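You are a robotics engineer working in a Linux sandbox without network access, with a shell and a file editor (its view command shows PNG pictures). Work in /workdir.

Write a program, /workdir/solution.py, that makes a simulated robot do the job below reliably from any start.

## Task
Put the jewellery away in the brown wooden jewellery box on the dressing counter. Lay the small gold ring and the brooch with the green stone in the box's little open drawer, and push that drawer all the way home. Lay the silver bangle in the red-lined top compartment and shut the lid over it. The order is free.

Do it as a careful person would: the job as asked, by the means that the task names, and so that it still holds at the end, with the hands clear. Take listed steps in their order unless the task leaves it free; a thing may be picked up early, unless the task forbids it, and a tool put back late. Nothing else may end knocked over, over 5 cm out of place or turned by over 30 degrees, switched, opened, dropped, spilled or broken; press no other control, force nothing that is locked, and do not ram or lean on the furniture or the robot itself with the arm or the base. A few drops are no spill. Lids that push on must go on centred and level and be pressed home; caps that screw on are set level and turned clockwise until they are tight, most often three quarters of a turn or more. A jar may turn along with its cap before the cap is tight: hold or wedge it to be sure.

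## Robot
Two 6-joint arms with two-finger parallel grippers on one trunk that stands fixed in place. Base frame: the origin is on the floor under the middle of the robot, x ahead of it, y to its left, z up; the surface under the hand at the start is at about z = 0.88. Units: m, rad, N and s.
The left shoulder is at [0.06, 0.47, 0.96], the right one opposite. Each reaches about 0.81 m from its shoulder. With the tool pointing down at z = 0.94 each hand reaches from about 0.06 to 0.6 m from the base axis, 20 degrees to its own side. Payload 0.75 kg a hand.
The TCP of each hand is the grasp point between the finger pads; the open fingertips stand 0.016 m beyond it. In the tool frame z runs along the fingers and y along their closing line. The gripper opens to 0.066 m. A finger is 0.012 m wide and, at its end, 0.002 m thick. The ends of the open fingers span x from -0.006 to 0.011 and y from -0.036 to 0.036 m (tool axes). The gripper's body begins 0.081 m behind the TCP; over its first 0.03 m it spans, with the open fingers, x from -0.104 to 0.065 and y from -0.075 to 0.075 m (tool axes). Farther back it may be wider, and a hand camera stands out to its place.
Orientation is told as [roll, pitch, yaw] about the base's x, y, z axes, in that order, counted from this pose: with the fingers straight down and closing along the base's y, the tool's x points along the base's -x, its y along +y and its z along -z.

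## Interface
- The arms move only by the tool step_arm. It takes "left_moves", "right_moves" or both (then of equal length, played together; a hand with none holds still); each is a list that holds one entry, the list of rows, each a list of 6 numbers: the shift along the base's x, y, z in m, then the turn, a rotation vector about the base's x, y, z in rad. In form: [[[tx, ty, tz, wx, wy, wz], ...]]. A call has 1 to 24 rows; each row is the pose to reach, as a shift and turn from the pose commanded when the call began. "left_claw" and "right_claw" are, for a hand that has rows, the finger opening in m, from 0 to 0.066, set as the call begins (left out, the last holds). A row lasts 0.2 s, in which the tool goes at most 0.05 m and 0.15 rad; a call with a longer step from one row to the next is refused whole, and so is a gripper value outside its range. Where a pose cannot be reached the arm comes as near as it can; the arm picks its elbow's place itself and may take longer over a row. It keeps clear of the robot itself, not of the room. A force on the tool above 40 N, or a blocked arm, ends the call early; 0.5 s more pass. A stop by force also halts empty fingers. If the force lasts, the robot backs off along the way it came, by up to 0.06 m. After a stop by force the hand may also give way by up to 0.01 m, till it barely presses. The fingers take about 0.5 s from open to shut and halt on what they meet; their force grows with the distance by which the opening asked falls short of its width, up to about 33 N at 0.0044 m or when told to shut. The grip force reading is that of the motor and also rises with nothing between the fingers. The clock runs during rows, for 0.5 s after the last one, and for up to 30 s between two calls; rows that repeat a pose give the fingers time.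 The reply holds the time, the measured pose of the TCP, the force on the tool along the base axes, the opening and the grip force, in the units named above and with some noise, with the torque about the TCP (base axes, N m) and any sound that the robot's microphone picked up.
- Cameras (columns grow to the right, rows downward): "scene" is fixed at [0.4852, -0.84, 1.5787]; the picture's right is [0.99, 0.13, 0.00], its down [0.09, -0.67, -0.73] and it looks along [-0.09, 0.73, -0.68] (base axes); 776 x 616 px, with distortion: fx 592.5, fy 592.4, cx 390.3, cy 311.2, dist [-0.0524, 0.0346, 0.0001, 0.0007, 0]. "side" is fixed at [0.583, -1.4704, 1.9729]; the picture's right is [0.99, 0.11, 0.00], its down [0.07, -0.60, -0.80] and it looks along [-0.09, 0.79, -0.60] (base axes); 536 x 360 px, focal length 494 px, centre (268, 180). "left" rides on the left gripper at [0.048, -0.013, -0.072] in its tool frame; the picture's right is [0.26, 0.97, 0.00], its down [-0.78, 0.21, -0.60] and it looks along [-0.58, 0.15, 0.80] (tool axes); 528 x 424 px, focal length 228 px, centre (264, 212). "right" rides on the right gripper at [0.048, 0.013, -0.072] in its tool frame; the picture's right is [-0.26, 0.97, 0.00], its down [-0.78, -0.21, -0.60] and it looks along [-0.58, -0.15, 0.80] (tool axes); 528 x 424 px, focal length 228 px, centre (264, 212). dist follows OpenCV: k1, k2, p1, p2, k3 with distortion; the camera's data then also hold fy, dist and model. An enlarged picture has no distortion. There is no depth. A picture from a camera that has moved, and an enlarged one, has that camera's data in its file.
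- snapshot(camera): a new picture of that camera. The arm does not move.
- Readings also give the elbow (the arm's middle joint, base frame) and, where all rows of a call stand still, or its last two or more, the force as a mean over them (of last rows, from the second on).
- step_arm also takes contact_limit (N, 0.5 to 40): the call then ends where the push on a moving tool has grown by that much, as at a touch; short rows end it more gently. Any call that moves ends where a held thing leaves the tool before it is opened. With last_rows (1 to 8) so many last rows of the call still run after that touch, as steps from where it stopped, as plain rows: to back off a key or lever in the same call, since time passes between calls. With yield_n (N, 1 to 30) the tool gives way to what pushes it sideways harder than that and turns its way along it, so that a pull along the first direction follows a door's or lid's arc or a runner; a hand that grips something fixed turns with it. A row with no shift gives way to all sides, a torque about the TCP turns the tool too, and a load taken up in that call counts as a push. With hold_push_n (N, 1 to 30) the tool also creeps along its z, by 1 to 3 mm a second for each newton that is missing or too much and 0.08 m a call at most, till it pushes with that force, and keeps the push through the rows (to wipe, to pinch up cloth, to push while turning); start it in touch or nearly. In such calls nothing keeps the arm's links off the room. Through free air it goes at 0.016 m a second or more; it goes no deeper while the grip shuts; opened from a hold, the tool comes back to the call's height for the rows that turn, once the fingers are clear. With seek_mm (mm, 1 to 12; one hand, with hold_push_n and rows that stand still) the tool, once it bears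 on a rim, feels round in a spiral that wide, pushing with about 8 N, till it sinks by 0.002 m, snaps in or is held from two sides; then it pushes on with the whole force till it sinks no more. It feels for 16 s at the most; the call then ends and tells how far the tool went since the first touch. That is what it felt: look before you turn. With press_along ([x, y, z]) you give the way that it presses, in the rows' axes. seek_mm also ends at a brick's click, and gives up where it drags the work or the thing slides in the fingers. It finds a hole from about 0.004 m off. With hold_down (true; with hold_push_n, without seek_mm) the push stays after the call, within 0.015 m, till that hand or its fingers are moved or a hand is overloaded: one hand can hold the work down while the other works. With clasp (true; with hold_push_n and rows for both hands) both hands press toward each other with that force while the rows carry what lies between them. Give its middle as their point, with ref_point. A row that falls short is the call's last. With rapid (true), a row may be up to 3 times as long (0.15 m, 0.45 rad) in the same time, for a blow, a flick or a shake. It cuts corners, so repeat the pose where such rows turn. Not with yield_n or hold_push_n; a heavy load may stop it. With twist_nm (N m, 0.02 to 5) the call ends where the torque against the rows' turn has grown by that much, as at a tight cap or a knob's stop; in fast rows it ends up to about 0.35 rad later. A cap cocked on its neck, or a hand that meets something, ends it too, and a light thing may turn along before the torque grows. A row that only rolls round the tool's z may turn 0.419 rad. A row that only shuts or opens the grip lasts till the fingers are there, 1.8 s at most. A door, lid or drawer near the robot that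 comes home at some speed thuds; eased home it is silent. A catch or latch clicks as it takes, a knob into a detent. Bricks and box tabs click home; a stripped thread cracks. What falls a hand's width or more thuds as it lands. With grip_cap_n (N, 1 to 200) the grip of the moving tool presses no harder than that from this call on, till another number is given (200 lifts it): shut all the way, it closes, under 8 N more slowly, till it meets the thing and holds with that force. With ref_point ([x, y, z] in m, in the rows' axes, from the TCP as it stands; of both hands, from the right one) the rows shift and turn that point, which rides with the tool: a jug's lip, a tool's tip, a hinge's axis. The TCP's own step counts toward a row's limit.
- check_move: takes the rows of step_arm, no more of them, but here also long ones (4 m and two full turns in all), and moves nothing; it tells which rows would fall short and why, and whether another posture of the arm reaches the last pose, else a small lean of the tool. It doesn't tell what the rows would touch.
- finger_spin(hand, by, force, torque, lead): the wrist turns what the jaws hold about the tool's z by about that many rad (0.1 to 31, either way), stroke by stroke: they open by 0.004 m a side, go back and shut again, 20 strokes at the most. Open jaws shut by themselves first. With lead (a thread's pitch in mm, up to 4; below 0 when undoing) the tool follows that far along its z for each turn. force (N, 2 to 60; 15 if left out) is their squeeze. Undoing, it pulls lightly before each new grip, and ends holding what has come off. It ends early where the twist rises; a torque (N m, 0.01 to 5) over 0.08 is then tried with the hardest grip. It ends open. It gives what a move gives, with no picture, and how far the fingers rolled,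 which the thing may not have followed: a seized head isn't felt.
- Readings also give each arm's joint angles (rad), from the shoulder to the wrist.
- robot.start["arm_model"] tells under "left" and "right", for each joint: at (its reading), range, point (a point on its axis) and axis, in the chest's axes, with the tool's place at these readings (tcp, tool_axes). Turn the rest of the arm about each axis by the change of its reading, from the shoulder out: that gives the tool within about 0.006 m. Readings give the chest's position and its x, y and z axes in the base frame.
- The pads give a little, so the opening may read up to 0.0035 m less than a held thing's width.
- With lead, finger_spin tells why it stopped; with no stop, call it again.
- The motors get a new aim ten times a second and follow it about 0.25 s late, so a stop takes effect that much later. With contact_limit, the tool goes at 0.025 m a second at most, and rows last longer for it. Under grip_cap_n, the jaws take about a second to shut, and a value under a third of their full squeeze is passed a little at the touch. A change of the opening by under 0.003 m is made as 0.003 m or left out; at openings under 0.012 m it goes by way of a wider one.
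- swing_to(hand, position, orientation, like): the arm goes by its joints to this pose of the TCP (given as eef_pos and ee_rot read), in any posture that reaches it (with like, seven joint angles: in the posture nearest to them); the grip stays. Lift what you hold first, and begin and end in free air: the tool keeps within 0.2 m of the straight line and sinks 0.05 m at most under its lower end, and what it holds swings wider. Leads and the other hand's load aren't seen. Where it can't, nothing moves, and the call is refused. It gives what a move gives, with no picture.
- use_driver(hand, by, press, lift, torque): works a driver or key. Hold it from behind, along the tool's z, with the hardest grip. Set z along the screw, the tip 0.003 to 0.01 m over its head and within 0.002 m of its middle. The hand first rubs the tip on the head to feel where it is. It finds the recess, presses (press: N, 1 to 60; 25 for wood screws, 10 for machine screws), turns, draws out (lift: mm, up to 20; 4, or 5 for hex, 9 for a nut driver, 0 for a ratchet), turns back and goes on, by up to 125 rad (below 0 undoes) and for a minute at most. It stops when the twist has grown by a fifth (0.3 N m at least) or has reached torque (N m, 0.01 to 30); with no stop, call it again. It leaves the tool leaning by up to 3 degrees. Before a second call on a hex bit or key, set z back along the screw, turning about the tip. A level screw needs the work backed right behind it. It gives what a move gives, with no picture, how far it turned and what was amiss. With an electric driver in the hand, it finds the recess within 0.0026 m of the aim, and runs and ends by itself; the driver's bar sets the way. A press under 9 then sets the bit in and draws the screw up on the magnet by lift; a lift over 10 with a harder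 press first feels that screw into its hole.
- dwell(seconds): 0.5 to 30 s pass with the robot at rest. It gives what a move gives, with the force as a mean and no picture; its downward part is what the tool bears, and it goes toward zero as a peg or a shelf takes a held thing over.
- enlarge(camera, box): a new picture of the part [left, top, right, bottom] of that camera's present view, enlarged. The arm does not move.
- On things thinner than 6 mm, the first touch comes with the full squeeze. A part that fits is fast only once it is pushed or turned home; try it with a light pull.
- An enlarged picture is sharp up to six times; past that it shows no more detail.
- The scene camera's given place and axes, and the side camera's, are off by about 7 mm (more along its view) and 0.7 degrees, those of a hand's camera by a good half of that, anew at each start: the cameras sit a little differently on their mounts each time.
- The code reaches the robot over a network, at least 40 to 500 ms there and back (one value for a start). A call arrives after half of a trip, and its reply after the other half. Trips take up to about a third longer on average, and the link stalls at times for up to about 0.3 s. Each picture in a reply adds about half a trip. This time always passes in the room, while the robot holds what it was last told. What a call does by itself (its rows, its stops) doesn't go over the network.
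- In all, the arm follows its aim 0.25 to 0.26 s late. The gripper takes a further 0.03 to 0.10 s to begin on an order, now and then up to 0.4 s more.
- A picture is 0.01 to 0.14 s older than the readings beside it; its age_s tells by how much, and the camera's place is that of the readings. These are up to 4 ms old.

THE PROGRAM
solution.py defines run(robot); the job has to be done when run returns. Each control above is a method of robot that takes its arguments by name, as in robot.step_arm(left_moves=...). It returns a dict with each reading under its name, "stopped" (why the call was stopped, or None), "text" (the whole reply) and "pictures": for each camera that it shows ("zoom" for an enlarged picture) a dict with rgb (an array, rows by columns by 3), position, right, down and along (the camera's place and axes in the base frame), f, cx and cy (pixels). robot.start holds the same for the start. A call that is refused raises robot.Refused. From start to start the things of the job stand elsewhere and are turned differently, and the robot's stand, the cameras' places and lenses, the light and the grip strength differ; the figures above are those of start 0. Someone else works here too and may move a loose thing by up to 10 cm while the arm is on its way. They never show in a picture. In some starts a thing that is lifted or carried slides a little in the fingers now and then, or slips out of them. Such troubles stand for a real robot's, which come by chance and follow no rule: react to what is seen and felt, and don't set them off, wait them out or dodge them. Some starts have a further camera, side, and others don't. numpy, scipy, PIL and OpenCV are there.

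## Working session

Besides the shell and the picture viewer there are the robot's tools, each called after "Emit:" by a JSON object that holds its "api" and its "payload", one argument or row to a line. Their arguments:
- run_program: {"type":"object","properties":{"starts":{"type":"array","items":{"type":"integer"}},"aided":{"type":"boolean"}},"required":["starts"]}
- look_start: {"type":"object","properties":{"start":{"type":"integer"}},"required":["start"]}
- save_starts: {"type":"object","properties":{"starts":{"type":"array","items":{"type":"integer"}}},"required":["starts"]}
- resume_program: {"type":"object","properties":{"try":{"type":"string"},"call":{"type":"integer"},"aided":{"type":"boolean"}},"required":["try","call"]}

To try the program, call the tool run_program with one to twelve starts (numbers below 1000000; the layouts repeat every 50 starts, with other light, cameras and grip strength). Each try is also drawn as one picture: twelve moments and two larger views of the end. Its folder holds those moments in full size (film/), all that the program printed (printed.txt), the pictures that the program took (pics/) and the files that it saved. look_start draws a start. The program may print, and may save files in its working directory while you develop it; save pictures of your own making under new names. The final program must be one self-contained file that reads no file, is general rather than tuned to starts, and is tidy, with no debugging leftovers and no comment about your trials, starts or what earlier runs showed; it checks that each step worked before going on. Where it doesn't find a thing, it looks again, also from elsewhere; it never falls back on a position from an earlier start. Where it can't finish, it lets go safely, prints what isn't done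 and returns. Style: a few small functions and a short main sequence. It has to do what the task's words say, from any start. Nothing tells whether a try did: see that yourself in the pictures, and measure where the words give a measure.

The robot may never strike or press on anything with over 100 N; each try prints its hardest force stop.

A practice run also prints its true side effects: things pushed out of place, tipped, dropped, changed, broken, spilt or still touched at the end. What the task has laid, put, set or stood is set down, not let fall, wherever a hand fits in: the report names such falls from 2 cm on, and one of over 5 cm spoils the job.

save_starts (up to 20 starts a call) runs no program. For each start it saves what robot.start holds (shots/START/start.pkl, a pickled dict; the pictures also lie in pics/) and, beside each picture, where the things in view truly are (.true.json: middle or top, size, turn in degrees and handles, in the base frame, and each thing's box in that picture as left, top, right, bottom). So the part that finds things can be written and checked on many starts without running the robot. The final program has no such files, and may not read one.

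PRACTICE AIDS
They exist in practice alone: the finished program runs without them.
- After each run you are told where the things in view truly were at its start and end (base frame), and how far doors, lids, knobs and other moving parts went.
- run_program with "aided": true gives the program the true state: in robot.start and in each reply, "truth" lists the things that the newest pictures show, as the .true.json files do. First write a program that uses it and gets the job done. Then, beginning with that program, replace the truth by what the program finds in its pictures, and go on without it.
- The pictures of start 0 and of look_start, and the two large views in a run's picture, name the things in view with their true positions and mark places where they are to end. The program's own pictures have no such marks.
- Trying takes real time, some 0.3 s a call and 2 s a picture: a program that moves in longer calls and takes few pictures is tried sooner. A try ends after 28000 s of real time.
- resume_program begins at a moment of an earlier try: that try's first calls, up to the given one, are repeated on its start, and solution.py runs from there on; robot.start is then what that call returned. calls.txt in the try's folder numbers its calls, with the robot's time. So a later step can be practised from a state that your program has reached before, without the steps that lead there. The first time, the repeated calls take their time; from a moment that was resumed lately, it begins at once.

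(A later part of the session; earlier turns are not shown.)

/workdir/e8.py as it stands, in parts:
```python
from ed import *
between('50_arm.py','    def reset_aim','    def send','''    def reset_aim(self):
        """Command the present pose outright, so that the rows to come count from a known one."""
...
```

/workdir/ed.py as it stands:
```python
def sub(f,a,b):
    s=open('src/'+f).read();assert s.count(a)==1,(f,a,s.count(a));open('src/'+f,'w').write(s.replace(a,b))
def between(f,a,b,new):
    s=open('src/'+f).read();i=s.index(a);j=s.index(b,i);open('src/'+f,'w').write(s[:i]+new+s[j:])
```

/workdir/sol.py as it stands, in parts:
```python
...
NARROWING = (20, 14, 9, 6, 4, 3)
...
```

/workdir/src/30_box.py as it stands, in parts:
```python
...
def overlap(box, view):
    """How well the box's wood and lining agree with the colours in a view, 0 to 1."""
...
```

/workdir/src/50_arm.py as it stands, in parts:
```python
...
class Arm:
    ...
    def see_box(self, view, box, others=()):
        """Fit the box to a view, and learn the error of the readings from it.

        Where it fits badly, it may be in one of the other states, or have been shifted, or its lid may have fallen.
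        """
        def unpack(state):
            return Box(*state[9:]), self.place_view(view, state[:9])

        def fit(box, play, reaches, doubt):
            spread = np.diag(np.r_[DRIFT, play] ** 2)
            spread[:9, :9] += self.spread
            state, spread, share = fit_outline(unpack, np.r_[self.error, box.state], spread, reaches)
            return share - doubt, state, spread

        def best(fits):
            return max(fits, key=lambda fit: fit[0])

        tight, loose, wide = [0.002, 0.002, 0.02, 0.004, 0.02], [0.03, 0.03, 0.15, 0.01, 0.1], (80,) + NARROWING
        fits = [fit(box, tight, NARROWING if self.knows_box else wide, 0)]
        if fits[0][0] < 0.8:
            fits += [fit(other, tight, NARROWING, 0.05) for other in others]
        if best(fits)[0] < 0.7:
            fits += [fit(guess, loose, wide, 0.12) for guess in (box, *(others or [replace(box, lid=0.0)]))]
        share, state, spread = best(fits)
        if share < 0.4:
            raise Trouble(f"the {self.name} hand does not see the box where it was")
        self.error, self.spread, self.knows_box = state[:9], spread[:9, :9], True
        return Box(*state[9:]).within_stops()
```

```bash
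cd /workdir; python - <<'EOF'
from ed import *
f='50_arm.py'
between(f,'            return share - doubt, state, spread','        if share < 0.4:','''            return share + overlap(*unpack(state)) - doubt, share, state, spread

        def best(fits):
            return max(fits, key=lambda fit: fit[0])[1:]

        tight, loose, wide = [0.002, 0.002, 0.02, 0.004, 0.02], [0.03, 0.03, 0.15, 0.01, 0.1], (80,) + NARROWING
        fits = [fit(box, tight, NARROWING if self.knows_box else wide, 0)]
        fits += [fit(other, tight, NARROWING, 0.08) for other in others]
        if best(fits)[0] < 0.7:
            fits += [fit(guess, loose, wide, 0.15) for guess in (box, *(others or [replace(box, lid=0.0)]))]
        share, state, spread = best(fits)
''')
sub(f,"Where it fits badly, it may be in one of the other states, or have been shifted, or its lid may have fallen.","It may be in one of the other states. Where it fits badly, it may have been shifted, or its lid may have fallen.")
EOF
sh build.sh; for r in 017_start10 017_start5 017_start8 019_start17 019_start18 019_start22 019_start35 019_start27; do echo $r; grep -A14 ' LID ' runs/$r/trace.txt | grep -v see_box | cut -c1-130 | awk '/ 14 tip|HEARD|TROUBLE| LID /{p=2} p>0{print;p--}' | head -8; done
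```

```text
017_start10
 69 107.7 LID left 0.0 (yaw -84 roll -22 pitch -7)
 71 115.8     mv l 36 tip [ 263.3  141.4 1085.5] e [ 1.  -0.1  0. ] F [ 14. -15.   6.] bear -11.3 bend 1.07
 74 122.9     mv l 14 tip [322.7 142.1 960.8] e [-1.5 -1.   3.7] F [ 0. -3. 10.] bear -2.1 bend 1.25
 75 126.0 HEARD heard: thud
 75 126.0     mv l 1 tip [335.9 143.8 956.8] e [-0.3 -0.6 -0.3] F [-16.  13.  -4.] bear -13.7 bend 1.21
017_start5
 44  74.1 LID right 0.0 (yaw -89 roll -22 pitch 15)
 46  81.8     mv r 36 tip [ 290.8  -84.4 1084.7] e [ 1.6  4.  -0.9] F [17. 17.  8.] bear -8.2 bend 0.82
 49  89.5     mv r 14 tip [354.  -77.6 957.2] e [-0.8  0.1 -0.1] F [-0.  2.  4.] bear -5.7 bend 0.92
 50  92.3     mv r 1 tip [366.2 -77.2 956.6] e [-0.5  0.3 -0.6] F [-20. -16.  -7.] bear -14.3 bend 0.85
017_start8
 48  87.0 LID left 0.0 (yaw -101 roll 30 pitch -7)
 50  91.6     mv l 36 tip [ 323.2   41.6 1085.5] e [-1.2 -0.7 -1.4] F [  9. -20.   9.] bear -7.2 bend 1.09
 54  99.9     mv l 14 tip [263.3  48.5 959.4] e [-0.7 -0.2 -0.7] F [ 2. -3.  7.] bear -3.9 bend 1.58
 55 103.5     mv l 1 tip [252.5  51.6 959. ] e [ 0.3  0.6 -1.1] F [  6. -16.  -2.] bear -11.1 bend 1.61
019_start17
 47  76.9 LID left 0.0 (yaw -164 roll -15 pitch 22)
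 50  88.3     mv l 29 tip [ 245.2  128.7 1083.2] e [-0.6 -0.8  0.2] F [  6. -20.   8.] bear -9.8 bend 1.01
 53  96.1 TROUBLE in send the left arm was stopped: stopped in row 23 (left hand): the force on the tool passed its limit at 40 N 
 55  98.4     mv l 1 tip [ 282.    68.2 1007.5] e [-0.3 -0.1 -2.6] F [-2.  4. -9.] bear -17.0 bend 0.89
019_start18
 72 120.8 LID left 0.0 (yaw -95 roll 22 pitch 0)
 74 128.6     mv l 36 tip [ 349.6  161.5 1087. ] e [-0.3 -1.6  0.4] F [ -9.  13. -10.] bear -14.4 bend 1.26
 78 137.6     mv l 14 tip [286.4 170.  956.3] e [1.3 1.1 3. ] F [ 1. -4. 12.] bear -0.6 bend 1.79
 79 141.9 HEARD heard: thud
 79 141.9     mv l 1 tip [274.5 172.5 956.3] e [1.4 2.5 3. ] F [  8. -14.  -1.] bear -12.7 bend 1.82
019_start22
 74  96.9 LID left 0.0 (yaw -59 roll -22 pitch 0)
 76 103.5     mv l 36 tip [ 298.7  159.9 1085.8] e [ 0.4 -1.4 -0.6] F [ -1.   1. -10.] bear -19.5 bend 1.10
 79 110.6     mv l 14 tip [352.5 194.5 957.6] e [-1.  -0.2  4.3] F [ 3. -0. 13.] bear -0.2 bend 1.37
 80 113.8 HEARD heard: thud
 80 113.8     mv l 1 tip [361.5 198.9 955.5] e [-2.2 -2.   2.2] F [-16.   7.   1.] bear -10.5 bend 1.36
019_start35
 53  97.5 LID left 0.0 (yaw -159 roll -15 pitch 38)
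 56 108.7     mv l 33 tip [ 324.3  122.5 1075.8] e [-0.7 -0.1 -3. ] F [ 1. -5.  5.] bear -7.4 bend 0.95
 59 117.3     mv l 14 tip [375.7  71.  970.8] e [ 3.   6.7 19.1] F [-6. 13. 20.] bear 7.7 bend 0.84
 61 124.8     mv l 1 tip [379.   54.4 959.8] e [1.9 1.2 8.1] F [-9. 21.  5.] bear -3.5 bend 0.73
019_start27
 52  99.1 LID left 0.0 (yaw 69 roll -30 pitch 0)
 54 105.1     mv l 36 tip [ 368.8   76.6 1084.1] e [-1.2  0.9 -3.1] F [-3.  5.  1.] bear -7.7 bend 1.16
 58 114.3     mv l 14 tip [315.1  97.  961.5] e [ 1.4 -0.5  5.3] F [ 2. -6. 18.] bear 5.7 bend 1.71
 59 119.1 HEARD heard: thud
 59 119.1     mv l 1 tip [303.  100.7 957.6] e [ 0.5 -1.1  1.3] F [  9. -15.  -1.] bear -11.1 bend 1.75
```

```bash
cd /workdir; cat t43.py | head -40
```

```text
from t24 import *
def desc(box,R):
    l=box.axes.T@R;return '%d,%d,%.1f'%(np.degrees(np.arcsin(-l[0,2])),np.degrees(np.arcsin(l[1,2])),abs(l[0,0]))
for s in eval(sys.argv[1]):
    arms,room,pieces=world(s);room.box.lid=0;box=room.box;o=[]
    try:
        a,strokes,hold=choose_shutting(arms,room);out=box.drawer;o=[a.name[0]]
        for e,sp,F,L in strokes:
            at(a,at_drawer(box,out+RUN_UP,sp,F),F,0,0);at(a,at_drawer(box,e,sp,L),L,0,0);out=e
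            o+=['%d %s (%d) > %s (%d)|'%(sp[1]*1e3,desc(box,F),TG[-2][0],desc(box,L),TG[-1][0])]
    except Trouble as e: o=[e]
    print(s,C[-1],*o,flush=True)
```

```bash
cd /workdir; ls; wc -l src/*.py; cat src/80_steps.py
```

```text
__pycache__
boxfit0.py
build.sh
data
data_runs.pk
data_shots.pk
det.py
det2.py
det3.py
det4.py
dev.py
devsol.py
ds.py
ds2.py
dv.py
e1.py
e2.py
e3.py
e4.py
e5.py
e6.py
e7.py
e8.py
e9.py
ed.py
exp.py
kn.py
m.py
mont.py
o1.txt
o2.txt
pc.py
pics
resume.txt
runs
shots
sol.py
solution.py
src
src_v1
src_v2
src_v3
src_v4
src_v5
src_v6
start0
summ.py
t1.py
t10.py
t11.py
t12.py
t13.py
t14.py
t15.py
t16.py
t17.py
t18.py
t19.py
t2.py
t20.py
t21.py
t22.py
t23.py
t24.py
t25.py
t26.py
t27.py
t28.py
t29.py
t3.py
t30.py
t31.py
t32.py
t33.py
t34.py
t35.py
t36.py
t37.py
t38.py
t39.py
t4.py
t40.py
t41.py
t42.py
t43.py
t44.py
t45.py
t46.py
t47.py
t48.py
t49.py
t5.py
t50.py
t51.py
t52.py
t53.py
t54.py
t55.py
t56.py
t57.py
t6.py
t7.py
t8.py
t9.py
tracer.py
v
vis0.py
xlib.py
   51 src/10_head.py
   99 src/20_pictures.py
  245 src/30_box.py
  124 src/40_pieces.py
  293 src/50_arm.py
   63 src/60_room.py
  195 src/70_plan.py
  263 src/80_steps.py
  206 src/90_main.py
 1539 total

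# ---------------------------------------------------------------- handling the pieces

def travel(arm, room, q):
    arm.move(find_path(arm, room, q), 0.6 if arm.load else 1.0, learn=False)


def view_from(arm, room, target, distances, favourite):
    travel(arm, room, viewpoint(arm, room, target, distances, favourite))
    arm.grip(OPEN)
    return arm.look()


def touch_down(arm, p, R):
    """Lower the tip in small steps to the surface near p. Returns where that is."""
    arm.go(p + 0.013 * UP, R)
    for height in np.arange(0.01, -0.025, -0.003):
        before = arm.pose()[0][2] - p[2]
        arm.move([arm.joints(p + height * UP, R)], learn=False)
        reached = arm.pose()[0][2] - p[2]
        if before - reached < 0.0015 and reached - height > (0.0015 if arm.bearing > 0 else 0.007):
            arm.move([arm.q], learn=False)
            return p + reached * UP
        if reached < -0.015:
            break
    raise Trouble("the fingers met nothing")


def sight(view, kind, place, reach, least):
    """Where a piece rests, near a place and at its height, or None where nothing has the least likeness."""
    found = spot_piece(view, kind, place + kind.half * UP, (reach, reach))
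    found = [spot for score, spot in found if score > least and norm((spot - place)[:2]) < reach]
    return found[0] - kind.half * UP if found else None


def locate(arm, view, kind, place, reach, least):
    """Like sight, but the piece's apparent size first tells the arm how high its hand truly is."""
    seen = sight(view, kind, place, reach, least)
    if seen is None:
        return None
    seen = arm.learn_height(*range_piece(view, kind, seen), place[2])
    return sight(arm.place_view(view, arm.error), kind, np.r_[seen[:2], place[2]], reach, least)


def check_hold(arm):
    if not arm.load.kind.fits(arm.opening):
        raise Trouble(f"the {arm.load.kind.name} is not in the hand")


def take(arm, room, kind, place, middle, R):
    """Pick a piece up from about a place. The hand follows it by sight all the way down, and feels for the surface."""
    def tip():
        return resting_tip(kind, place, R, middle)

    def follow():
        seen = locate(arm, arm.look(), kind, place, 0.025, 0.22)
        if seen is None:
            raise Trouble(f"the {kind.name} is not where it was")
        return seen

    arm.grip(kind.width + SPARE)
    travel(arm, room, arm.joints(tip() + HOVER * UP, R))
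    place = follow()
    arm.misses.append(R[:, 1])
    for _ in range(3):
        arm.go(tip() + 0.018 * UP, R, 0.002)
        before, place = place, follow()
        if norm(place - before) < 0.004:
            break
    for _ in range(4):
        place = place + touch_down(arm, tip(), R) - tip()
        seen = sight(arm.look(), kind, place, 0.018, 0.22)
        place = place if seen is None else seen
        off = np.abs((tip() - arm.pose()[0]) @ R)
        if off[0] < 0.003 + 0.1 * kind.offset and off[1] < 0.0045:
            break
        arm.lift(0.016)
    else:
        raise Trouble(f"the fingers do not get round the {kind.name}")
    p, R_now = arm.pose()
    arm.grip(0.0)
    if not kind.fits(arm.opening):
        arm.grip(kind.width + SPARE)
        raise Trouble(f"the fingers missed the {kind.name}")
    arm.load = Load(kind, np.r_[0, middle[1], 0] + (place + kind.half * UP - p) @ R_now * [1, 0, 1], R_now.T)
    arm.lift(HOVER)
    check_hold(arm)
    arm.misses.clear()


def check_load(arm, view):
    """See how the piece sits in the fingers, in case it has slid."""
    check_hold(arm)
    load = arm.load
    own = replace(view, p=(arm.lens - load.middle) @ load.axes, R=load.axes.T @ arm.lens_axes)
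    seen = sight(own, load.kind, -load.kind.half * UP, 0.015, 0.25)
    if seen is not None:
        load.middle = load.middle + load.axes @ (seen * [1, 1, 0]) * [1, 0, 1]


def let_go(arm):
    width, arm.load = max(arm.load.kind.width, arm.opening), None
    arm.grip(width + RELEASE)
    arm.lift(HIGH)


def set_on_counter(arm, room, places):
    """Set the piece in the hand down on one of the places. Returns that place."""
    place, R, askew = choose_laying(arm, room, places)
    p = resting_tip(arm.load.kind, place, R, arm.load.middle, askew)
    travel(arm, room, arm.joints(p + HOVER * UP, R))
    touch_down(arm, p, R)
    let_go(arm)
    return place


def lay_in_box(arm, room, places):
    """Lower the piece in the hand to one of the places, finding the box anew on the way. Returns that place."""
    place, R, askew = choose_laying(arm, room, places)
    local = room.box.local(place)

    def tip():
        return resting_tip(arm.load.kind, room.box.world(local), R, arm.load.middle, askew)

    travel(arm, room, arm.joints(tip() + HIGH * UP, R))
    for height in (HOVER + 0.005, 0.018):
        view = arm.look()
        check_load(arm, view)
        before, room.box = room.box, arm.see_box(view, room.box)
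        if (np.abs(room.box.state - before.state) > [0.02, 0.02, 0.15, 0.01, 0.2]).any():
            raise Trouble("the box is not as it was")
        arm.go(tip() + height * UP, R, 0.0015)
    arm.go(tip() + 0.006 * UP, R, 0.0025, 2)
    check_hold(arm)
    let_go(arm)
    return room.box.world(local)


# ---------------------------------------------------------------- shutting the box

STRADDLE, RUN_UP = 0.042, 0.007
# Where the drawer may be pushed: on the knob's end, or on its face beside the knob.
PUSH_SPOTS = np.r_[[KNOB_END], grid([FRONT], [-0.055, -0.03, 0.03, 0.055], [0.028])]


def astride_lid(box, angle, across, R):
    """Where the tip is when the lid's edge, at that angle, leans on the front finger: on its very end when nearly shut."""
    edge = box.world(HINGE + np.stack(np.broadcast_arrays(0.1015 * np.cos(angle), across, 0.1015 * np.sin(angle)), -1))
    forth = R[..., 1] * np.sign(R[..., 1] @ box.axes[:, 0])[..., None]
    return edge + np.interp(angle, [0, 0.2], [0.005, 0.012]) * R[..., 2] - STRADDLE / 2 * forth


def choose_lid_hold(arms, room):
    """The arm, the place across the lid and the tool's axes for the whole swing."""
    box, across = room.box, np.array([-0.05, 0, 0.05])[:, None]
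    lean, side, pitch = grid(np.radians([15, 22, 30, 37]), [-np.pi / 2, np.pi / 2], TILTS).T
    R = box.axes @ about(1, lean) @ about(2, side) @ about(1, pitch) @ DOWN
    costs = 15 * np.abs(across) + (pitch / 0.6) ** 2 + ((lean - 0.45) / 0.2) ** 2
    for angle in np.linspace(box.lid, 0.25, 3):
        p = astride_lid(box, angle, across, R)
        costs = costs + np.array([rate(arm, room.having(replace(box, lid=0)), p, np.broadcast_to(R, p.shape + (3,)), STRADDLE)
                                  for arm in arms])
    which, place, best = cheapest(costs, "shut the lid")
    return arms[which], across[place, 0], R[best]


def lower_lid(arm, room, across, R):
    """Swing the lid down between the fingers: the rear one pushes it, and the front one keeps it from falling."""
    box = room.box
    start = astride_lid(box, box.lid - 0.13, across, R)
    arm.grip(STRADDLE)
    travel(arm, room, arm.joints(start - 0.045 * R[:, 2], R))
    arm.go(start - 0.03 * R[:, 2], R)
    arm.go(start, R, tries=2)
    path = [astride_lid(box, angle, across, R) for angle in np.linspace(box.lid - 0.13, 0.015, 14)]
    arm.move([arm.joints(p, R) for p in path], 0.15, learn=False)
    arm.move([arm.joints(path[-1] + 0.012 * box.axes[:, 0], R)], 0.04, learn=False)
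    room.box = replace(box, lid=0.0)
    arm.lift(HOVER)


def at_drawer(box, out, spot, R):
    """Where the tip of the shut fingers is as their side touches a spot of the drawer, when that is so far out."""
    forth = box.axes[:, 0]
    thickness = np.abs(forth @ R) @ [0.008, 0.0055, 0]
    return box.world(spot + [out, 0, 0]) + 0.008 * R[..., 2] + thickness[..., None] * forth


def choose_stroke(arm, room, start, end):
    """The cost of pushing the drawer from so far out to so far, and that stroke: its end, spot, first and last axes."""
    box, spots, R = room.box, PUSH_SPOTS[:None if end else 1, None], TURNS.reshape(-1, 3, 3)
    starts, ends = (rate(arm, room.having(replace(box, drawer=out - KNOB)), at_drawer(box, out, spots, R),
                         np.broadcast_to(R, (len(spots),) + R.shape), 0)
                    + 15 * np.abs(spots[..., 1]) + 2 * (box.axes[:, 0] @ R)[:, 0] ** 2 + 1 + R[:, 2, 2]
                    for out in (start + RUN_UP, end))
    spot = (starts.min(1) + ends.min(1)).argmin()
    last = (ends[spot] + 0.5 * np.minimum(starts[spot], 5)).argmin()
    costs = starts[spot] + (Rotation.from_matrix(R @ R[last].T).magnitude() / 0.4) ** 2
    return costs.min() + ends[spot, last], (end, PUSH_SPOTS[spot], R[costs.argmin()], R[last])


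def choose_hold_down(arm, room):
    """The cost of holding the box down, and how: the point on the shut lid and the tool's axes."""
    spots = grid([-0.028, 0, 0.028], np.linspace(-0.06, 0.06, 5), [LID_TOP])
    toward = np.arctan2(*(room.box.world(0 * UP) - arm.base)[1::-1])
    yaw, lean, spin = grid(toward + np.radians([-40, -20, 0, 20, 40]), np.radians(np.arange(0, 76, 12.5)), YAWS[::3]).T
    R = about(2, yaw) @ about(1, -lean) @ about(2, spin) @ DOWN
    p = room.box.world(spots)[:, None] + 0.005 * np.sin(lean)[:, None] * UP
    costs = rate(arm, room, p + 0.01 * UP, np.broadcast_to(R, p.shape + (3,)), 0) + 0.5 * lean ** 2
    costs += np.abs(spots[:, None]) @ [15, 35, 0]
    spot, best = np.unravel_index(costs.argmin(), costs.shape)
    return costs.min(), (p[spot, best], R[best])


def choose_shutting(arms, room):
    """The arm that pushes the drawer, its strokes, and how the other one holds the box."""
    box, options = room.box, []
    stops = [box.drawer, 0.025, 0] if box.drawer > 0.035 else [box.drawer, 0]
    for arm in arms:
        costs, strokes = zip(*[choose_stroke(arm, room, start, end) for start, end in zip(stops, stops[1:])])
        postures = np.array([arm.joints(at_drawer(box, end, spot, R), R) for end, spot, _, R in strokes])
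        more, hold = choose_hold_down(arm.other, room.shared_with(arm, postures))
        options.append((sum(costs) + more, arm, strokes, hold))
    return options[cheapest(np.array([option[0] for option in options]), "shut the drawer")[0]][1:]


def hold_down(arm, room, p, R):
    """Press the lid home with the shut fingers and keep pressing, so that the box cannot slide."""
    arm.grip(0.0)
    travel(arm, room, arm.joints(p + HOVER * UP, R))
    touch_down(arm, p, R)
    arm.send(np.array([arm.aim] * 12), hold_push_n=14, press_along=[0, 0, -1], hold_down=True)


def press_home(arm, home, R, way):
    """Push on in small steps till the tip falls behind its aim or the force rises, or the tip is well past home."""
    felt = []
    for depth in np.arange(-0.008, 0.017, 0.002):
        arm.move([arm.joints(home + depth * way, R)], learn=False)
        reached = (arm.pose()[0] - home) @ way
        felt.append([depth - reached, -arm.force @ way])
        lag, push = felt[-1] - np.median(felt, 0)
        if reached > 0.006 or lag > 0.007 or reached > -0.004 and (lag > 0.004 or push > 6.5):
            return


def push_drawer(arm, room, end, spot, first, last):
    """Push the drawer in till it is so far out. The last stroke feels for the stop."""
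    def tip(out, R):
        return at_drawer(room.box, out, spot, R)

    arm.grip(0.0)
    travel(arm, room, arm.joints(tip(room.box.drawer + RUN_UP, first) - 0.05 * first[:, 2], first))
    room.box = arm.see_box(arm.look(), room.box)
    outs = np.linspace(room.box.drawer + RUN_UP, max(end, 0.01), 5)
    turns = turn(np.linspace(0, 1, 5)[:, None] * Rotation.from_matrix(last @ first.T).as_rotvec()) @ first
    for back in (0.022, 0):
        arm.go(tip(outs[0], first) - back * first[:, 2], first)
    arm.move([arm.joints(tip(out, R), R) for out, R in zip(outs, turns)], 0.1, learn=False)
    if not end:
        press_home(arm, tip(0, last), last, -room.box.axes[:, 0])
    room.box = replace(room.box, drawer=end)
    arm.move([arm.joints(tip(end + RUN_UP, last) - back * last[:, 2], last) for back in (0, 0.05)], 0.4, learn=False)
```

```bash
cd /workdir; cat src/70_plan.py; cat src/90_main.py
```

```text
# ---------------------------------------------------------------- choosing poses and paths

YAWS, TILTS = np.radians(np.arange(0, 360, 15)), np.radians(np.arange(-45, 46, 7.5))
# The tool's axes by [yaw, roll, pitch]. Without roll the fingers close along a level line.
TURNS = about(2, YAWS)[:, None, None] @ about(0, TILTS)[:, None] @ about(1, TILTS) @ DOWN
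LEVEL = TURNS[:, len(TILTS) // 2, None]
# The cost of laying a piece down askew, by the tool's [roll, pitch] and the pitch at which it was taken.
ASKEW = (np.arccos(np.cos(TILTS)[:, None, None] * np.cos(TILTS[:, None] - TILTS)) / 0.24) ** 3
# Angles of the wrist's last joint, one of which a carry passes. Taking and laying cost more the farther they are from it.
SPINS = np.linspace(-2.7, 2.7, 10)
# How much wider than a piece the fingers open to take it and to let it go.
SPARE, RELEASE = 0.012, 0.007
# How far over its goal the tip arrives: on the counter and in the box.
HOVER, HIGH = 0.035, 0.055
RELAY_COST = 4
TOUCHING = 40


def cheapest(costs, what):
    """The index of the least cost, if that is bearable."""
    if not costs.min() < TOUCHING:
        raise Trouble(f"no hand can {what}")
    return np.unravel_index(costs.argmin(), costs.shape)


def strain(q):
    """The cost of a posture. It grows near the joints' ends, most of all as the elbow straightens."""
    slack = np.minimum(q - LOWEST, HIGHEST - q)
    cost = 2 * (np.maximum(1 - slack / [0.1, 0.1, 0.4, 0.8, 0.2, 0.15], 0) ** 2).sum(-1)
    return np.where(slack.min(-1) >= 0, cost, np.inf)


def crowding(arm, room, q, opening, pitch, spares):
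    """For each spare, the cost of lack of room round an arm: none with its margins and that spare, TOUCHING at a touch."""
    points, radii, margins = arm.balls(q, opening, pitch)
    gaps = room.gaps(points, radii)
    return [TOUCHING * np.maximum(1 - (gaps / (margins + spare)).min(-1), 0) ** 3 for spare in spares]


def rate(arm, room, p, R, opening, spare=0.0, rise=HIGH):
    """The cost of poses, by the arm's strain there and a little above, and by lack of room."""
    q = arm.joints(p, R)
    cost = (strain(q) + strain(arm.joints(p + rise * UP, R))) / 2
    possible = np.isfinite(cost)
    cost[possible] += crowding(arm, room, q[possible], opening, 0.007, [spare])[0]
    return cost


def resting_tip(kind, place, R, middle, askew=0.0):
    """Where the tip is when a piece, held with its middle at that point of the tool, is down on a place."""
    way = (R @ middle[..., None])[..., 0]
    fingers = 0.005 * np.abs(R[..., 2, 0]) + kind.width / 2 * np.abs(R[..., 2, 1])
    way[..., 2] = -np.maximum(kind.half + kind.radius * np.sin(askew) - way[..., 2], fingers)
    return place - way


def grip_points(kind):
    """The ways to hold a piece: its middle in the tool's axes. A bangle may hang out to either side."""
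    return np.array([[0, side * kind.offset, -0.0045] for side in ((1, -1) if kind.offset else (1,))])


def rate_holds(arm, room, kind, places, turns, spare):
    """The costs of holding a piece on places, by [place, grip point, yaw, roll, pitch, spin]."""
    p = resting_tip(kind, places[:, None, None, None, None], turns, grip_points(kind)[:, None, None, None])
    R = np.broadcast_to(turns, p.shape + (3,))
    return rate(arm, room, p, R, kind.width + spare)[..., None] + 0.3 * np.abs(arm.joints(p, R)[..., 5:] - SPINS)


def rate_taking(arm, room, kind, places):
    """The costs of taking a piece from places, by [place, grip point, yaw, pitch, spin]."""
    return rate_holds(arm, room, kind, places, LEVEL, SPARE)[:, :, :, 0] + (TILTS[:, None] / 0.5) ** 2


def rate_laying(arm, room, kind, places):
    """The least costs of laying a piece on any of the places, by [grip point, pitch at which it is taken, spin]."""
    return (rate_holds(arm, room, kind, places, TURNS, RELEASE).min((0, 2))[:, :, :, None] + ASKEW[..., None]).min((1, 2))


def homes(box, kind, laid):
    """The places in the box where a piece may go, given those laid before."""
    if kind is BANGLE:
        return box.world(grid([0], [-0.028, -0.02, 0, 0.02, 0.028], [TOP_FLOOR]))
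    across = np.linspace(-0.04, 0.04, 9) if laid.keys() - {BANGLE} else [-0.035, -0.028, 0.028, 0.035]
    places = grid(0.046 + box.drawer / 2 + np.array([0, 0.004]), across, [DRAWER_FLOOR])
    for other in laid.values():
        places = places[norm(places - other) > 0.042]
    return box.world(places)


def is_home(box, kind, place):
    x, y, z = box.local(place)
    if kind is BANGLE:
        return abs(z - TOP_FLOOR) < 0.005 and abs(x) < 0.01 and abs(y) < 0.042
    return abs(z - DRAWER_FLOOR) < 0.005 and x < FRONT + box.drawer - kind.radius and abs(y) < 0.072 - kind.radius


def staging_places(room, arms, loose):
    """Bare spots of the counter that are near to the given arms."""
    places = grid(np.arange(room.front + 0.06, 0.6, 0.025), np.arange(-0.35, 0.36, 0.025), [COUNTER])
    space = np.min([room.clutter(places) + 0.015, room.box.distance(places + 0.02 * UP)]
                   + [norm(places - place) - 0.03 for place in loose], 0)
    far = np.max([norm(places - arm.base) for arm in arms], 0)
    cost = np.maximum(far, 0.45) - 0.5 * np.minimum(space, 0.1) + 0.02 * room.exposure(places)
    return places[np.argsort(np.where(space > 0.055, cost, 9))[:48:2]]


def choose_grip(arms, room, kind, place, view, places, loose):
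    """How to take a piece, not as in a miss, so that it can be laid on one of the places, if need be by way of the counter.

    Returns the arm, the grip point, the tool's axes, and the spot where it is to be handed on or None.
    """
    ways = LEVEL[:, 0, 0, :, 1]
    rough = snags(view, kind, place, ways) + sum(2 * (ways @ way) ** 8 for arm in arms for way in arm.misses)
    rough = np.array([np.roll(rough, len(YAWS) // 2), rough])
    rough = rough if kind.offset else rough.max(0)
    taking = np.array([rate_taking(arm, room, kind, place[None])[0] + rough[..., None, None] for arm in arms])
    laying = np.array([rate_laying(arm, room, kind, places) for arm in arms])
    spots, onward = [None], laying[None]
    if (taking.min(2) + laying).min() > taking.min() + RELAY_COST:
        stages = staging_places(room, arms, loose)
        if room.box.covered:
            stages = np.r_[stages, room.box.world(grid([0], [-0.03, 0, 0.03], [LID_TOP]))]
        there = np.array([rate_taking(arm, room, kind, stages).min(2) for arm in arms]).swapaxes(0, 1)
        rest = (there + laying).min((1, 2, 3, 4)) + room.exposure(stages) + RELAY_COST
        spots, onward = spots + list(stages), np.r_[onward, there + rest.reshape(-1, 1, 1, 1, 1)]
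    spot, which, side, yaw, pitch, _ = cheapest(taking + onward[:, :, :, None], f"take the {kind.name}")
    return arms[which], grip_points(kind)[side], LEVEL[yaw, 0, pitch], spots[spot]


def choose_laying(arm, room, places):
    """The best of the places for the piece in the hand, the tool's axes there, and how far askew it comes down."""
    load = arm.load
    askew = np.arccos(np.clip(TURNS[..., 2, :] @ load.axes[:, 2], -1, 1))
    R, askew = TURNS[askew < 0.6], askew[askew < 0.6]
    p = resting_tip(load.kind, places[:, None], R, load.middle, askew)
    cost = rate(arm, room, p, np.broadcast_to(R, p.shape + (3,)), load.kind.width + RELEASE) + (askew / 0.24) ** 3
    place, best = cheapest(cost + 0.3 * norm(arm.joints(p, R) - arm.q), f"lay the {load.kind.name} down")
    return places[place], R[best], askew[best]


def viewpoint(arm, room, target, distances, favourite):
    """Joint angles that show a target above the fingers, if possible from the favourite direction."""
    R = TURNS[::2].reshape(-1, 3, 3)
    sight = R @ arm.lens_axes @ about(0, 0.33) @ UP
    distances = np.array(distances)[:, None]
    p = target - distances[..., None] * sight - R @ arm.lens
    R = np.broadcast_to(R, p.shape + (3,))
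    q = arm.joints(p, R)
    cost = rate(arm, room, p, R, OPEN, 0.06, 0) + 8 * norm(sight + favourite) ** 2 + 15 * (distances - distances[0])
    return q[cheapest(cost + 0.4 * norm(q - arm.q), "look there")]


def cheapest_way(costs, start, end):
    """The cells of a lattice of costs that lead from one cell to another at the least sum."""
    steps = grid(*[[-1, 0, 1]] * 3)
    lengths, costs = 0.3 * norm(steps), np.pad(costs, 1, constant_values=np.inf)
    total, way = np.full(costs.shape, np.inf), [np.add(start, 1)]
    total[tuple(np.add(end, 1))] = 0
    for _ in range(sum(costs.shape) + 20):
        total = np.minimum(total, costs + ndimage.grey_erosion(total, structure=-lengths.reshape(3, 3, 3)))
    while total[tuple(way[-1])] > 0:
        way.append(way[-1] + steps[(total[tuple((way[-1] + steps).T)] + lengths + ~steps.any(1)).argmin()])
    return tuple(np.transpose(way) - 1)


def find_path(arm, room, goal):
    """Joint angles that lead to the goal, bent aside and up to keep clear. A load goes low and well over the counter."""
    def crowded(q):
        tight, narrow = crowding(arm, room, q, arm.opening, 0.028, [0.003, 0.03])
        return 5 * tight + narrow

    if not arm.other.parked:
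        room = room.shared_with(arm.other, arm.other.q[None])
    straight = np.linspace(arm.q, goal, 37)
    if not arm.load and crowded(straight).max() < 0.1:
        return straight[1:]
    count = int(max(norm(np.diff(arm.pose(straight)[0], axis=0)).sum() / 0.018, norm((goal - arm.q)[3:]) / 0.13, 8))
    shares = np.arange(-5, count + 6)[:, None] / count
    p = arm.pose(arm.q + shares * (goal - arm.q))[0]
    first, last = p[5], p[-6]
    p[:, 2:] = first[2] + ramp(shares, 0, 1) * (last - first)[2]
    shifts = 0.02 * grid([0], range(-8, 9), range(-4, 11)).reshape(17, 15, 3) @ about(2, np.arctan2(*(last - first)[1::-1])).T
    tips, wrists = p[:, None, None] + shifts, (arm.q + ramp(shares, 0.1, 0.8) * (goal - arm.q))[:, None, None, 3:]
    q = stiff_wristed(tips - arm.base, wrists)
    costs = crowded(q) + np.minimum(0.3 * strain(q), 5 * TOUCHING) + norm(shifts)
    if arm.load:
        costs += 20 * np.abs(tips[..., 2] - COUNTER - HOVER - 0.01) + room.exposure(tips)
    path = q[cheapest_way(costs, (5, 8, 4), (count + 5, 8, 4))]
    for _ in range(2):
        path[1:-1] = (path[:-2] + 2 * path[1:-1] + path[2:]) / 4
    costs = crowded(path)
    if costs.max() > TOUCHING + max(costs[0], costs[-1]):
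        raise Trouble(f"no clear way for the {arm.name} arm")
    return path[1:]


# ---------------------------------------------------------------- the job

PIECES = (BANGLE, BROOCH, RING)


def candidates(view, box, kind, around, taken):
    """Where a piece may lie near a point, on the counter or in or on the box: [(score, place), ...], best first."""
    found = []
    for height in (0.002, DRAWER_FLOOR, LID_TOP if box.covered else TOP_FLOOR):
        if height < 0.005 or box.distance(around) < 0.1:
            for score, spot in spot_piece(view, kind, np.r_[around[:2], COUNTER + height + kind.half], (0.13, 0.13)):
                rests = abs(box.height_under(spot) - height) < 0.004 and (height > 0.005 or box.distance(spot) > kind.radius - 0.004)
                if rests and all(norm(spot - box.world(other)) > 0.02 for other in taken):
                    found.append((score, spot - kind.half * UP))
    return sorted(found, key=lambda pair: -pair[0])


class Job:
    """What is known: the room, where the loose pieces were last seen, and where in the box the others lie."""

    def __init__(self, robot):
        self.robot, self.arms = robot, [Arm(robot, "right"), Arm(robot, "left")]
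        self.arms[0].other, self.arms[1].other = self.arms[::-1]
        self.room, self.loose, self.laid = None, {}, {}

    def park(self, arm):
        if not arm.parked:
            arm.move(find_path(arm, self.room, arm.rest) if self.room else [arm.rest], learn=False)

    def fixed_views(self):
        """Views from the fixed cameras. The arms may hide something, so they are parked now here and now there."""
        for swing in (PARKED[0], 0.4):
            for arm in self.arms:
                arm.rest[0] = swing * arm.side
                self.park(arm)
            for camera in ("scene", "side"):
                if camera in self.robot.start["pictures"]:
                    yield make_view(self.robot.snapshot(camera=camera)["pictures"][camera])

    def survey(self):
        """Find the box, and at first the counter's edge, with a fixed camera."""
        for view in self.fixed_views():
            if self.room:
                likes = [self.room.box, *self.room.box.variants()]
                fits = [fit_box(view, guess) for like in likes for guess in (like, search_box(view, like, 0.61))]
                box, share = fits[np.argmax([share + 0.05 * (number < 2) for number, (_, share) in enumerate(fits)])]
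            else:
                box, share = fit_box(view, search_box(view, Box(0, 0, 0), np.pi))
            if share > 0.45:
                self.room = self.room.having(box) if self.room else Room(view, box)
                return
        raise Trouble("the box is not to be seen")

    def inspect_box(self, arm):
        box = self.room.box
        view = view_from(arm, self.room, box.world([0.05, 0, 0.035]), (0.25, 0.32, 0.39), box.axes @ [0.25, 0, 0.97])
        self.room.box = arm.see_box(view, box, box.variants())
        return arm.place_view(view, arm.error)

    def use(self, arm):
        """Get the other arm out of the way, and let this one learn where it is."""
        self.park(arm.other)
        if not arm.knows_box:
            self.inspect_box(arm)

    def leads(self, kind):
        """Places worth a close look for a piece: where it was, what the fixed camera takes for jewellery, the rest."""
        if kind in self.loose:
            yield self.loose[kind]
        view, middle = next(self.fixed_views()), np.array([0.47, 0, COUNTER + 0.007])
        found = [pair for other in PIECES if other not in self.laid
                 for pair in spot_piece(view, other, middle, (0.25, 0.65), 0.0015)[:3]]
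        yield from (spot for _, spot in sorted(found, key=lambda pair: -pair[0]))
        yield self.room.box.world([0, 0, 0])
        yield from grid(self.room.front + np.array([0.12, 0.28]), [-0.4, -0.2, 0, 0.2, 0.4], [COUNTER])

    def look_at(self, place):
        """The nearer arm, and its view of a place."""
        arm = min(self.arms, key=lambda arm: norm(arm.base - place) + 0.15 * arm.parked)
        self.use(arm)
        if norm(self.room.box.local(place)[:2] - [0.03, 0]) < 0.09:
            return arm, self.inspect_box(arm)
        toward = (arm.base - place) * [0.5, 0.5, 0] + UP
        return arm, view_from(arm, self.room, place, (0.2, 0.26, 0.34), toward / norm(toward))

    def find(self, kind):
        """Look with a hand till a piece is seen in an enlarged picture, noting others that lie about. Returns the view."""
        visited = []
        for lead in self.leads(kind):
            if any(norm(lead - other) < 0.08 for other in visited[1:]):
                continue
            visited.append(lead)
            arm, view = self.look_at(lead)
            found = {other: candidates(view, self.room.box, other, lead, self.laid.values())
                     for other in PIECES if other not in self.laid}
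            seen = {other: pairs[0][1] for other, pairs in found.items() if pairs and pairs[0][0] > 0.7}
            for _, place in found[kind][:3]:
                seen[kind] = locate(arm, arm.look(view.frame(place, kind.radius + 0.025)), kind, place, 0.012, 0.4)
                if seen[kind] is not None:
                    self.loose.update(seen)
                    self.room.flatten(seen)
                    return arm.place_view(view, arm.error)
        raise Trouble(f"the {kind.name} is not to be seen")

    def stow(self, kind):
        """Bring a piece into the box, by way of the counter if need be, and see it lying there."""
        for _ in range(4):
            view, room = self.find(kind), self.room
            if is_home(room.box, kind, self.loose[kind]):
                self.laid[kind] = room.box.local(self.loose.pop(kind))
                return
            others = [place for other, place in self.loose.items() if other is not kind]
            arm, middle, R, spot = choose_grip(self.arms, room, kind, self.loose[kind], view, homes(room.box, kind, self.laid), others)
            self.use(arm)
            take(arm, room, kind, self.loose[kind], middle, R)
            places = homes(room.box, kind, self.laid) if spot is None else spot[None]
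            self.loose[kind] = (lay_in_box if places[0, 2] > COUNTER else set_on_counter)(arm, room, places)
        raise Trouble(f"the {kind.name} does not get into the box")

    def shut_lid(self):
        if self.room.box.lid > 0.35:
            arm, *how = choose_lid_hold(self.arms, self.room)
            self.use(arm)
            lower_lid(arm, self.room, *how)
            self.inspect_box(arm)
        if self.room.box.lid > 0.35:
            raise Trouble("the lid is still open")

    def box_is_shut(self):
        """Look at the drawer and the lid with the hand that is nearer to the box's front."""
        arm = min(self.arms, key=lambda arm: norm(arm.base - self.room.box.world([0.25, 0, 0])))
        self.park(arm.other)
        view, box = self.inspect_box(arm), self.room.box
        if box.drawer < 0.012:
            box.drawer = max(drawer_by_knob(view, box), 0)
        return box.drawer < 0.0025 and box.covered

    def shut_drawer(self):
        """One hand pushes the drawer while the other holds the box down by its lid."""
        if self.box_is_shut():
            return
        for arm in sorted(self.arms, key=lambda arm: arm.parked):
            self.use(arm)
        arm, strokes, hold = choose_shutting(self.arms, self.room)
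        self.park(arm)
        hold_down(arm.other, self.room, *hold)
        for stroke in strokes:
            push_drawer(arm, self.room, *stroke)
        arm.other.reset_aim()
        arm.other.lift(HOVER)
        if not self.box_is_shut():
            raise Trouble("the drawer or the lid is not home")

    def back_off(self):
        """Raise the hands, and set down on the counter what one of them still holds."""
        for arm in self.arms:
            if not arm.parked:
                arm.reset_aim()
                arm.lift(HOVER)
            if arm.load and arm.opening < 0.003:
                self.loose[arm.load.kind], arm.load = np.r_[arm.pose()[0][:2], COUNTER], None
            if arm.load:
                kind = arm.load.kind
                self.loose[kind] = set_on_counter(arm, self.room, staging_places(self.room, [arm], self.loose.values()))

    def attempt(self, step):
        """Do a step, after a trouble again from a fresh look. Tells whether it was done."""
        for number in range(6):
            try:
                if number:
                    self.back_off()
                if number or not self.room:
                    self.survey()
                if number in (2, 4):
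                    for arm in self.arms:
                        arm.forget()
                step()
                return True
            except (Trouble, self.robot.Refused) as trouble:
                print(f"Trouble: {trouble}.")
        return False

    def withdraw(self):
        if any(arm.load for arm in self.arms):
            raise Trouble("a hand is not empty")
        for arm in self.arms:
            self.park(arm)


def run(robot):
    job = Job(robot)
    steps = {"lay the bangle in the top": partial(job.stow, BANGLE),
             "shut the lid": job.shut_lid,
             "lay the brooch in the drawer": partial(job.stow, BROOCH),
             "lay the ring in the drawer": partial(job.stow, RING),
             "shut the drawer": job.shut_drawer}
    for arm in job.arms:
        arm.reset_aim()
    for name in list(steps):
        if not job.attempt(steps[name]):
            break
        del steps[name]
    job.attempt(job.withdraw)
    print("Not done: " + "; ".join(steps) + "." if steps else "The jewellery is put away.")
```

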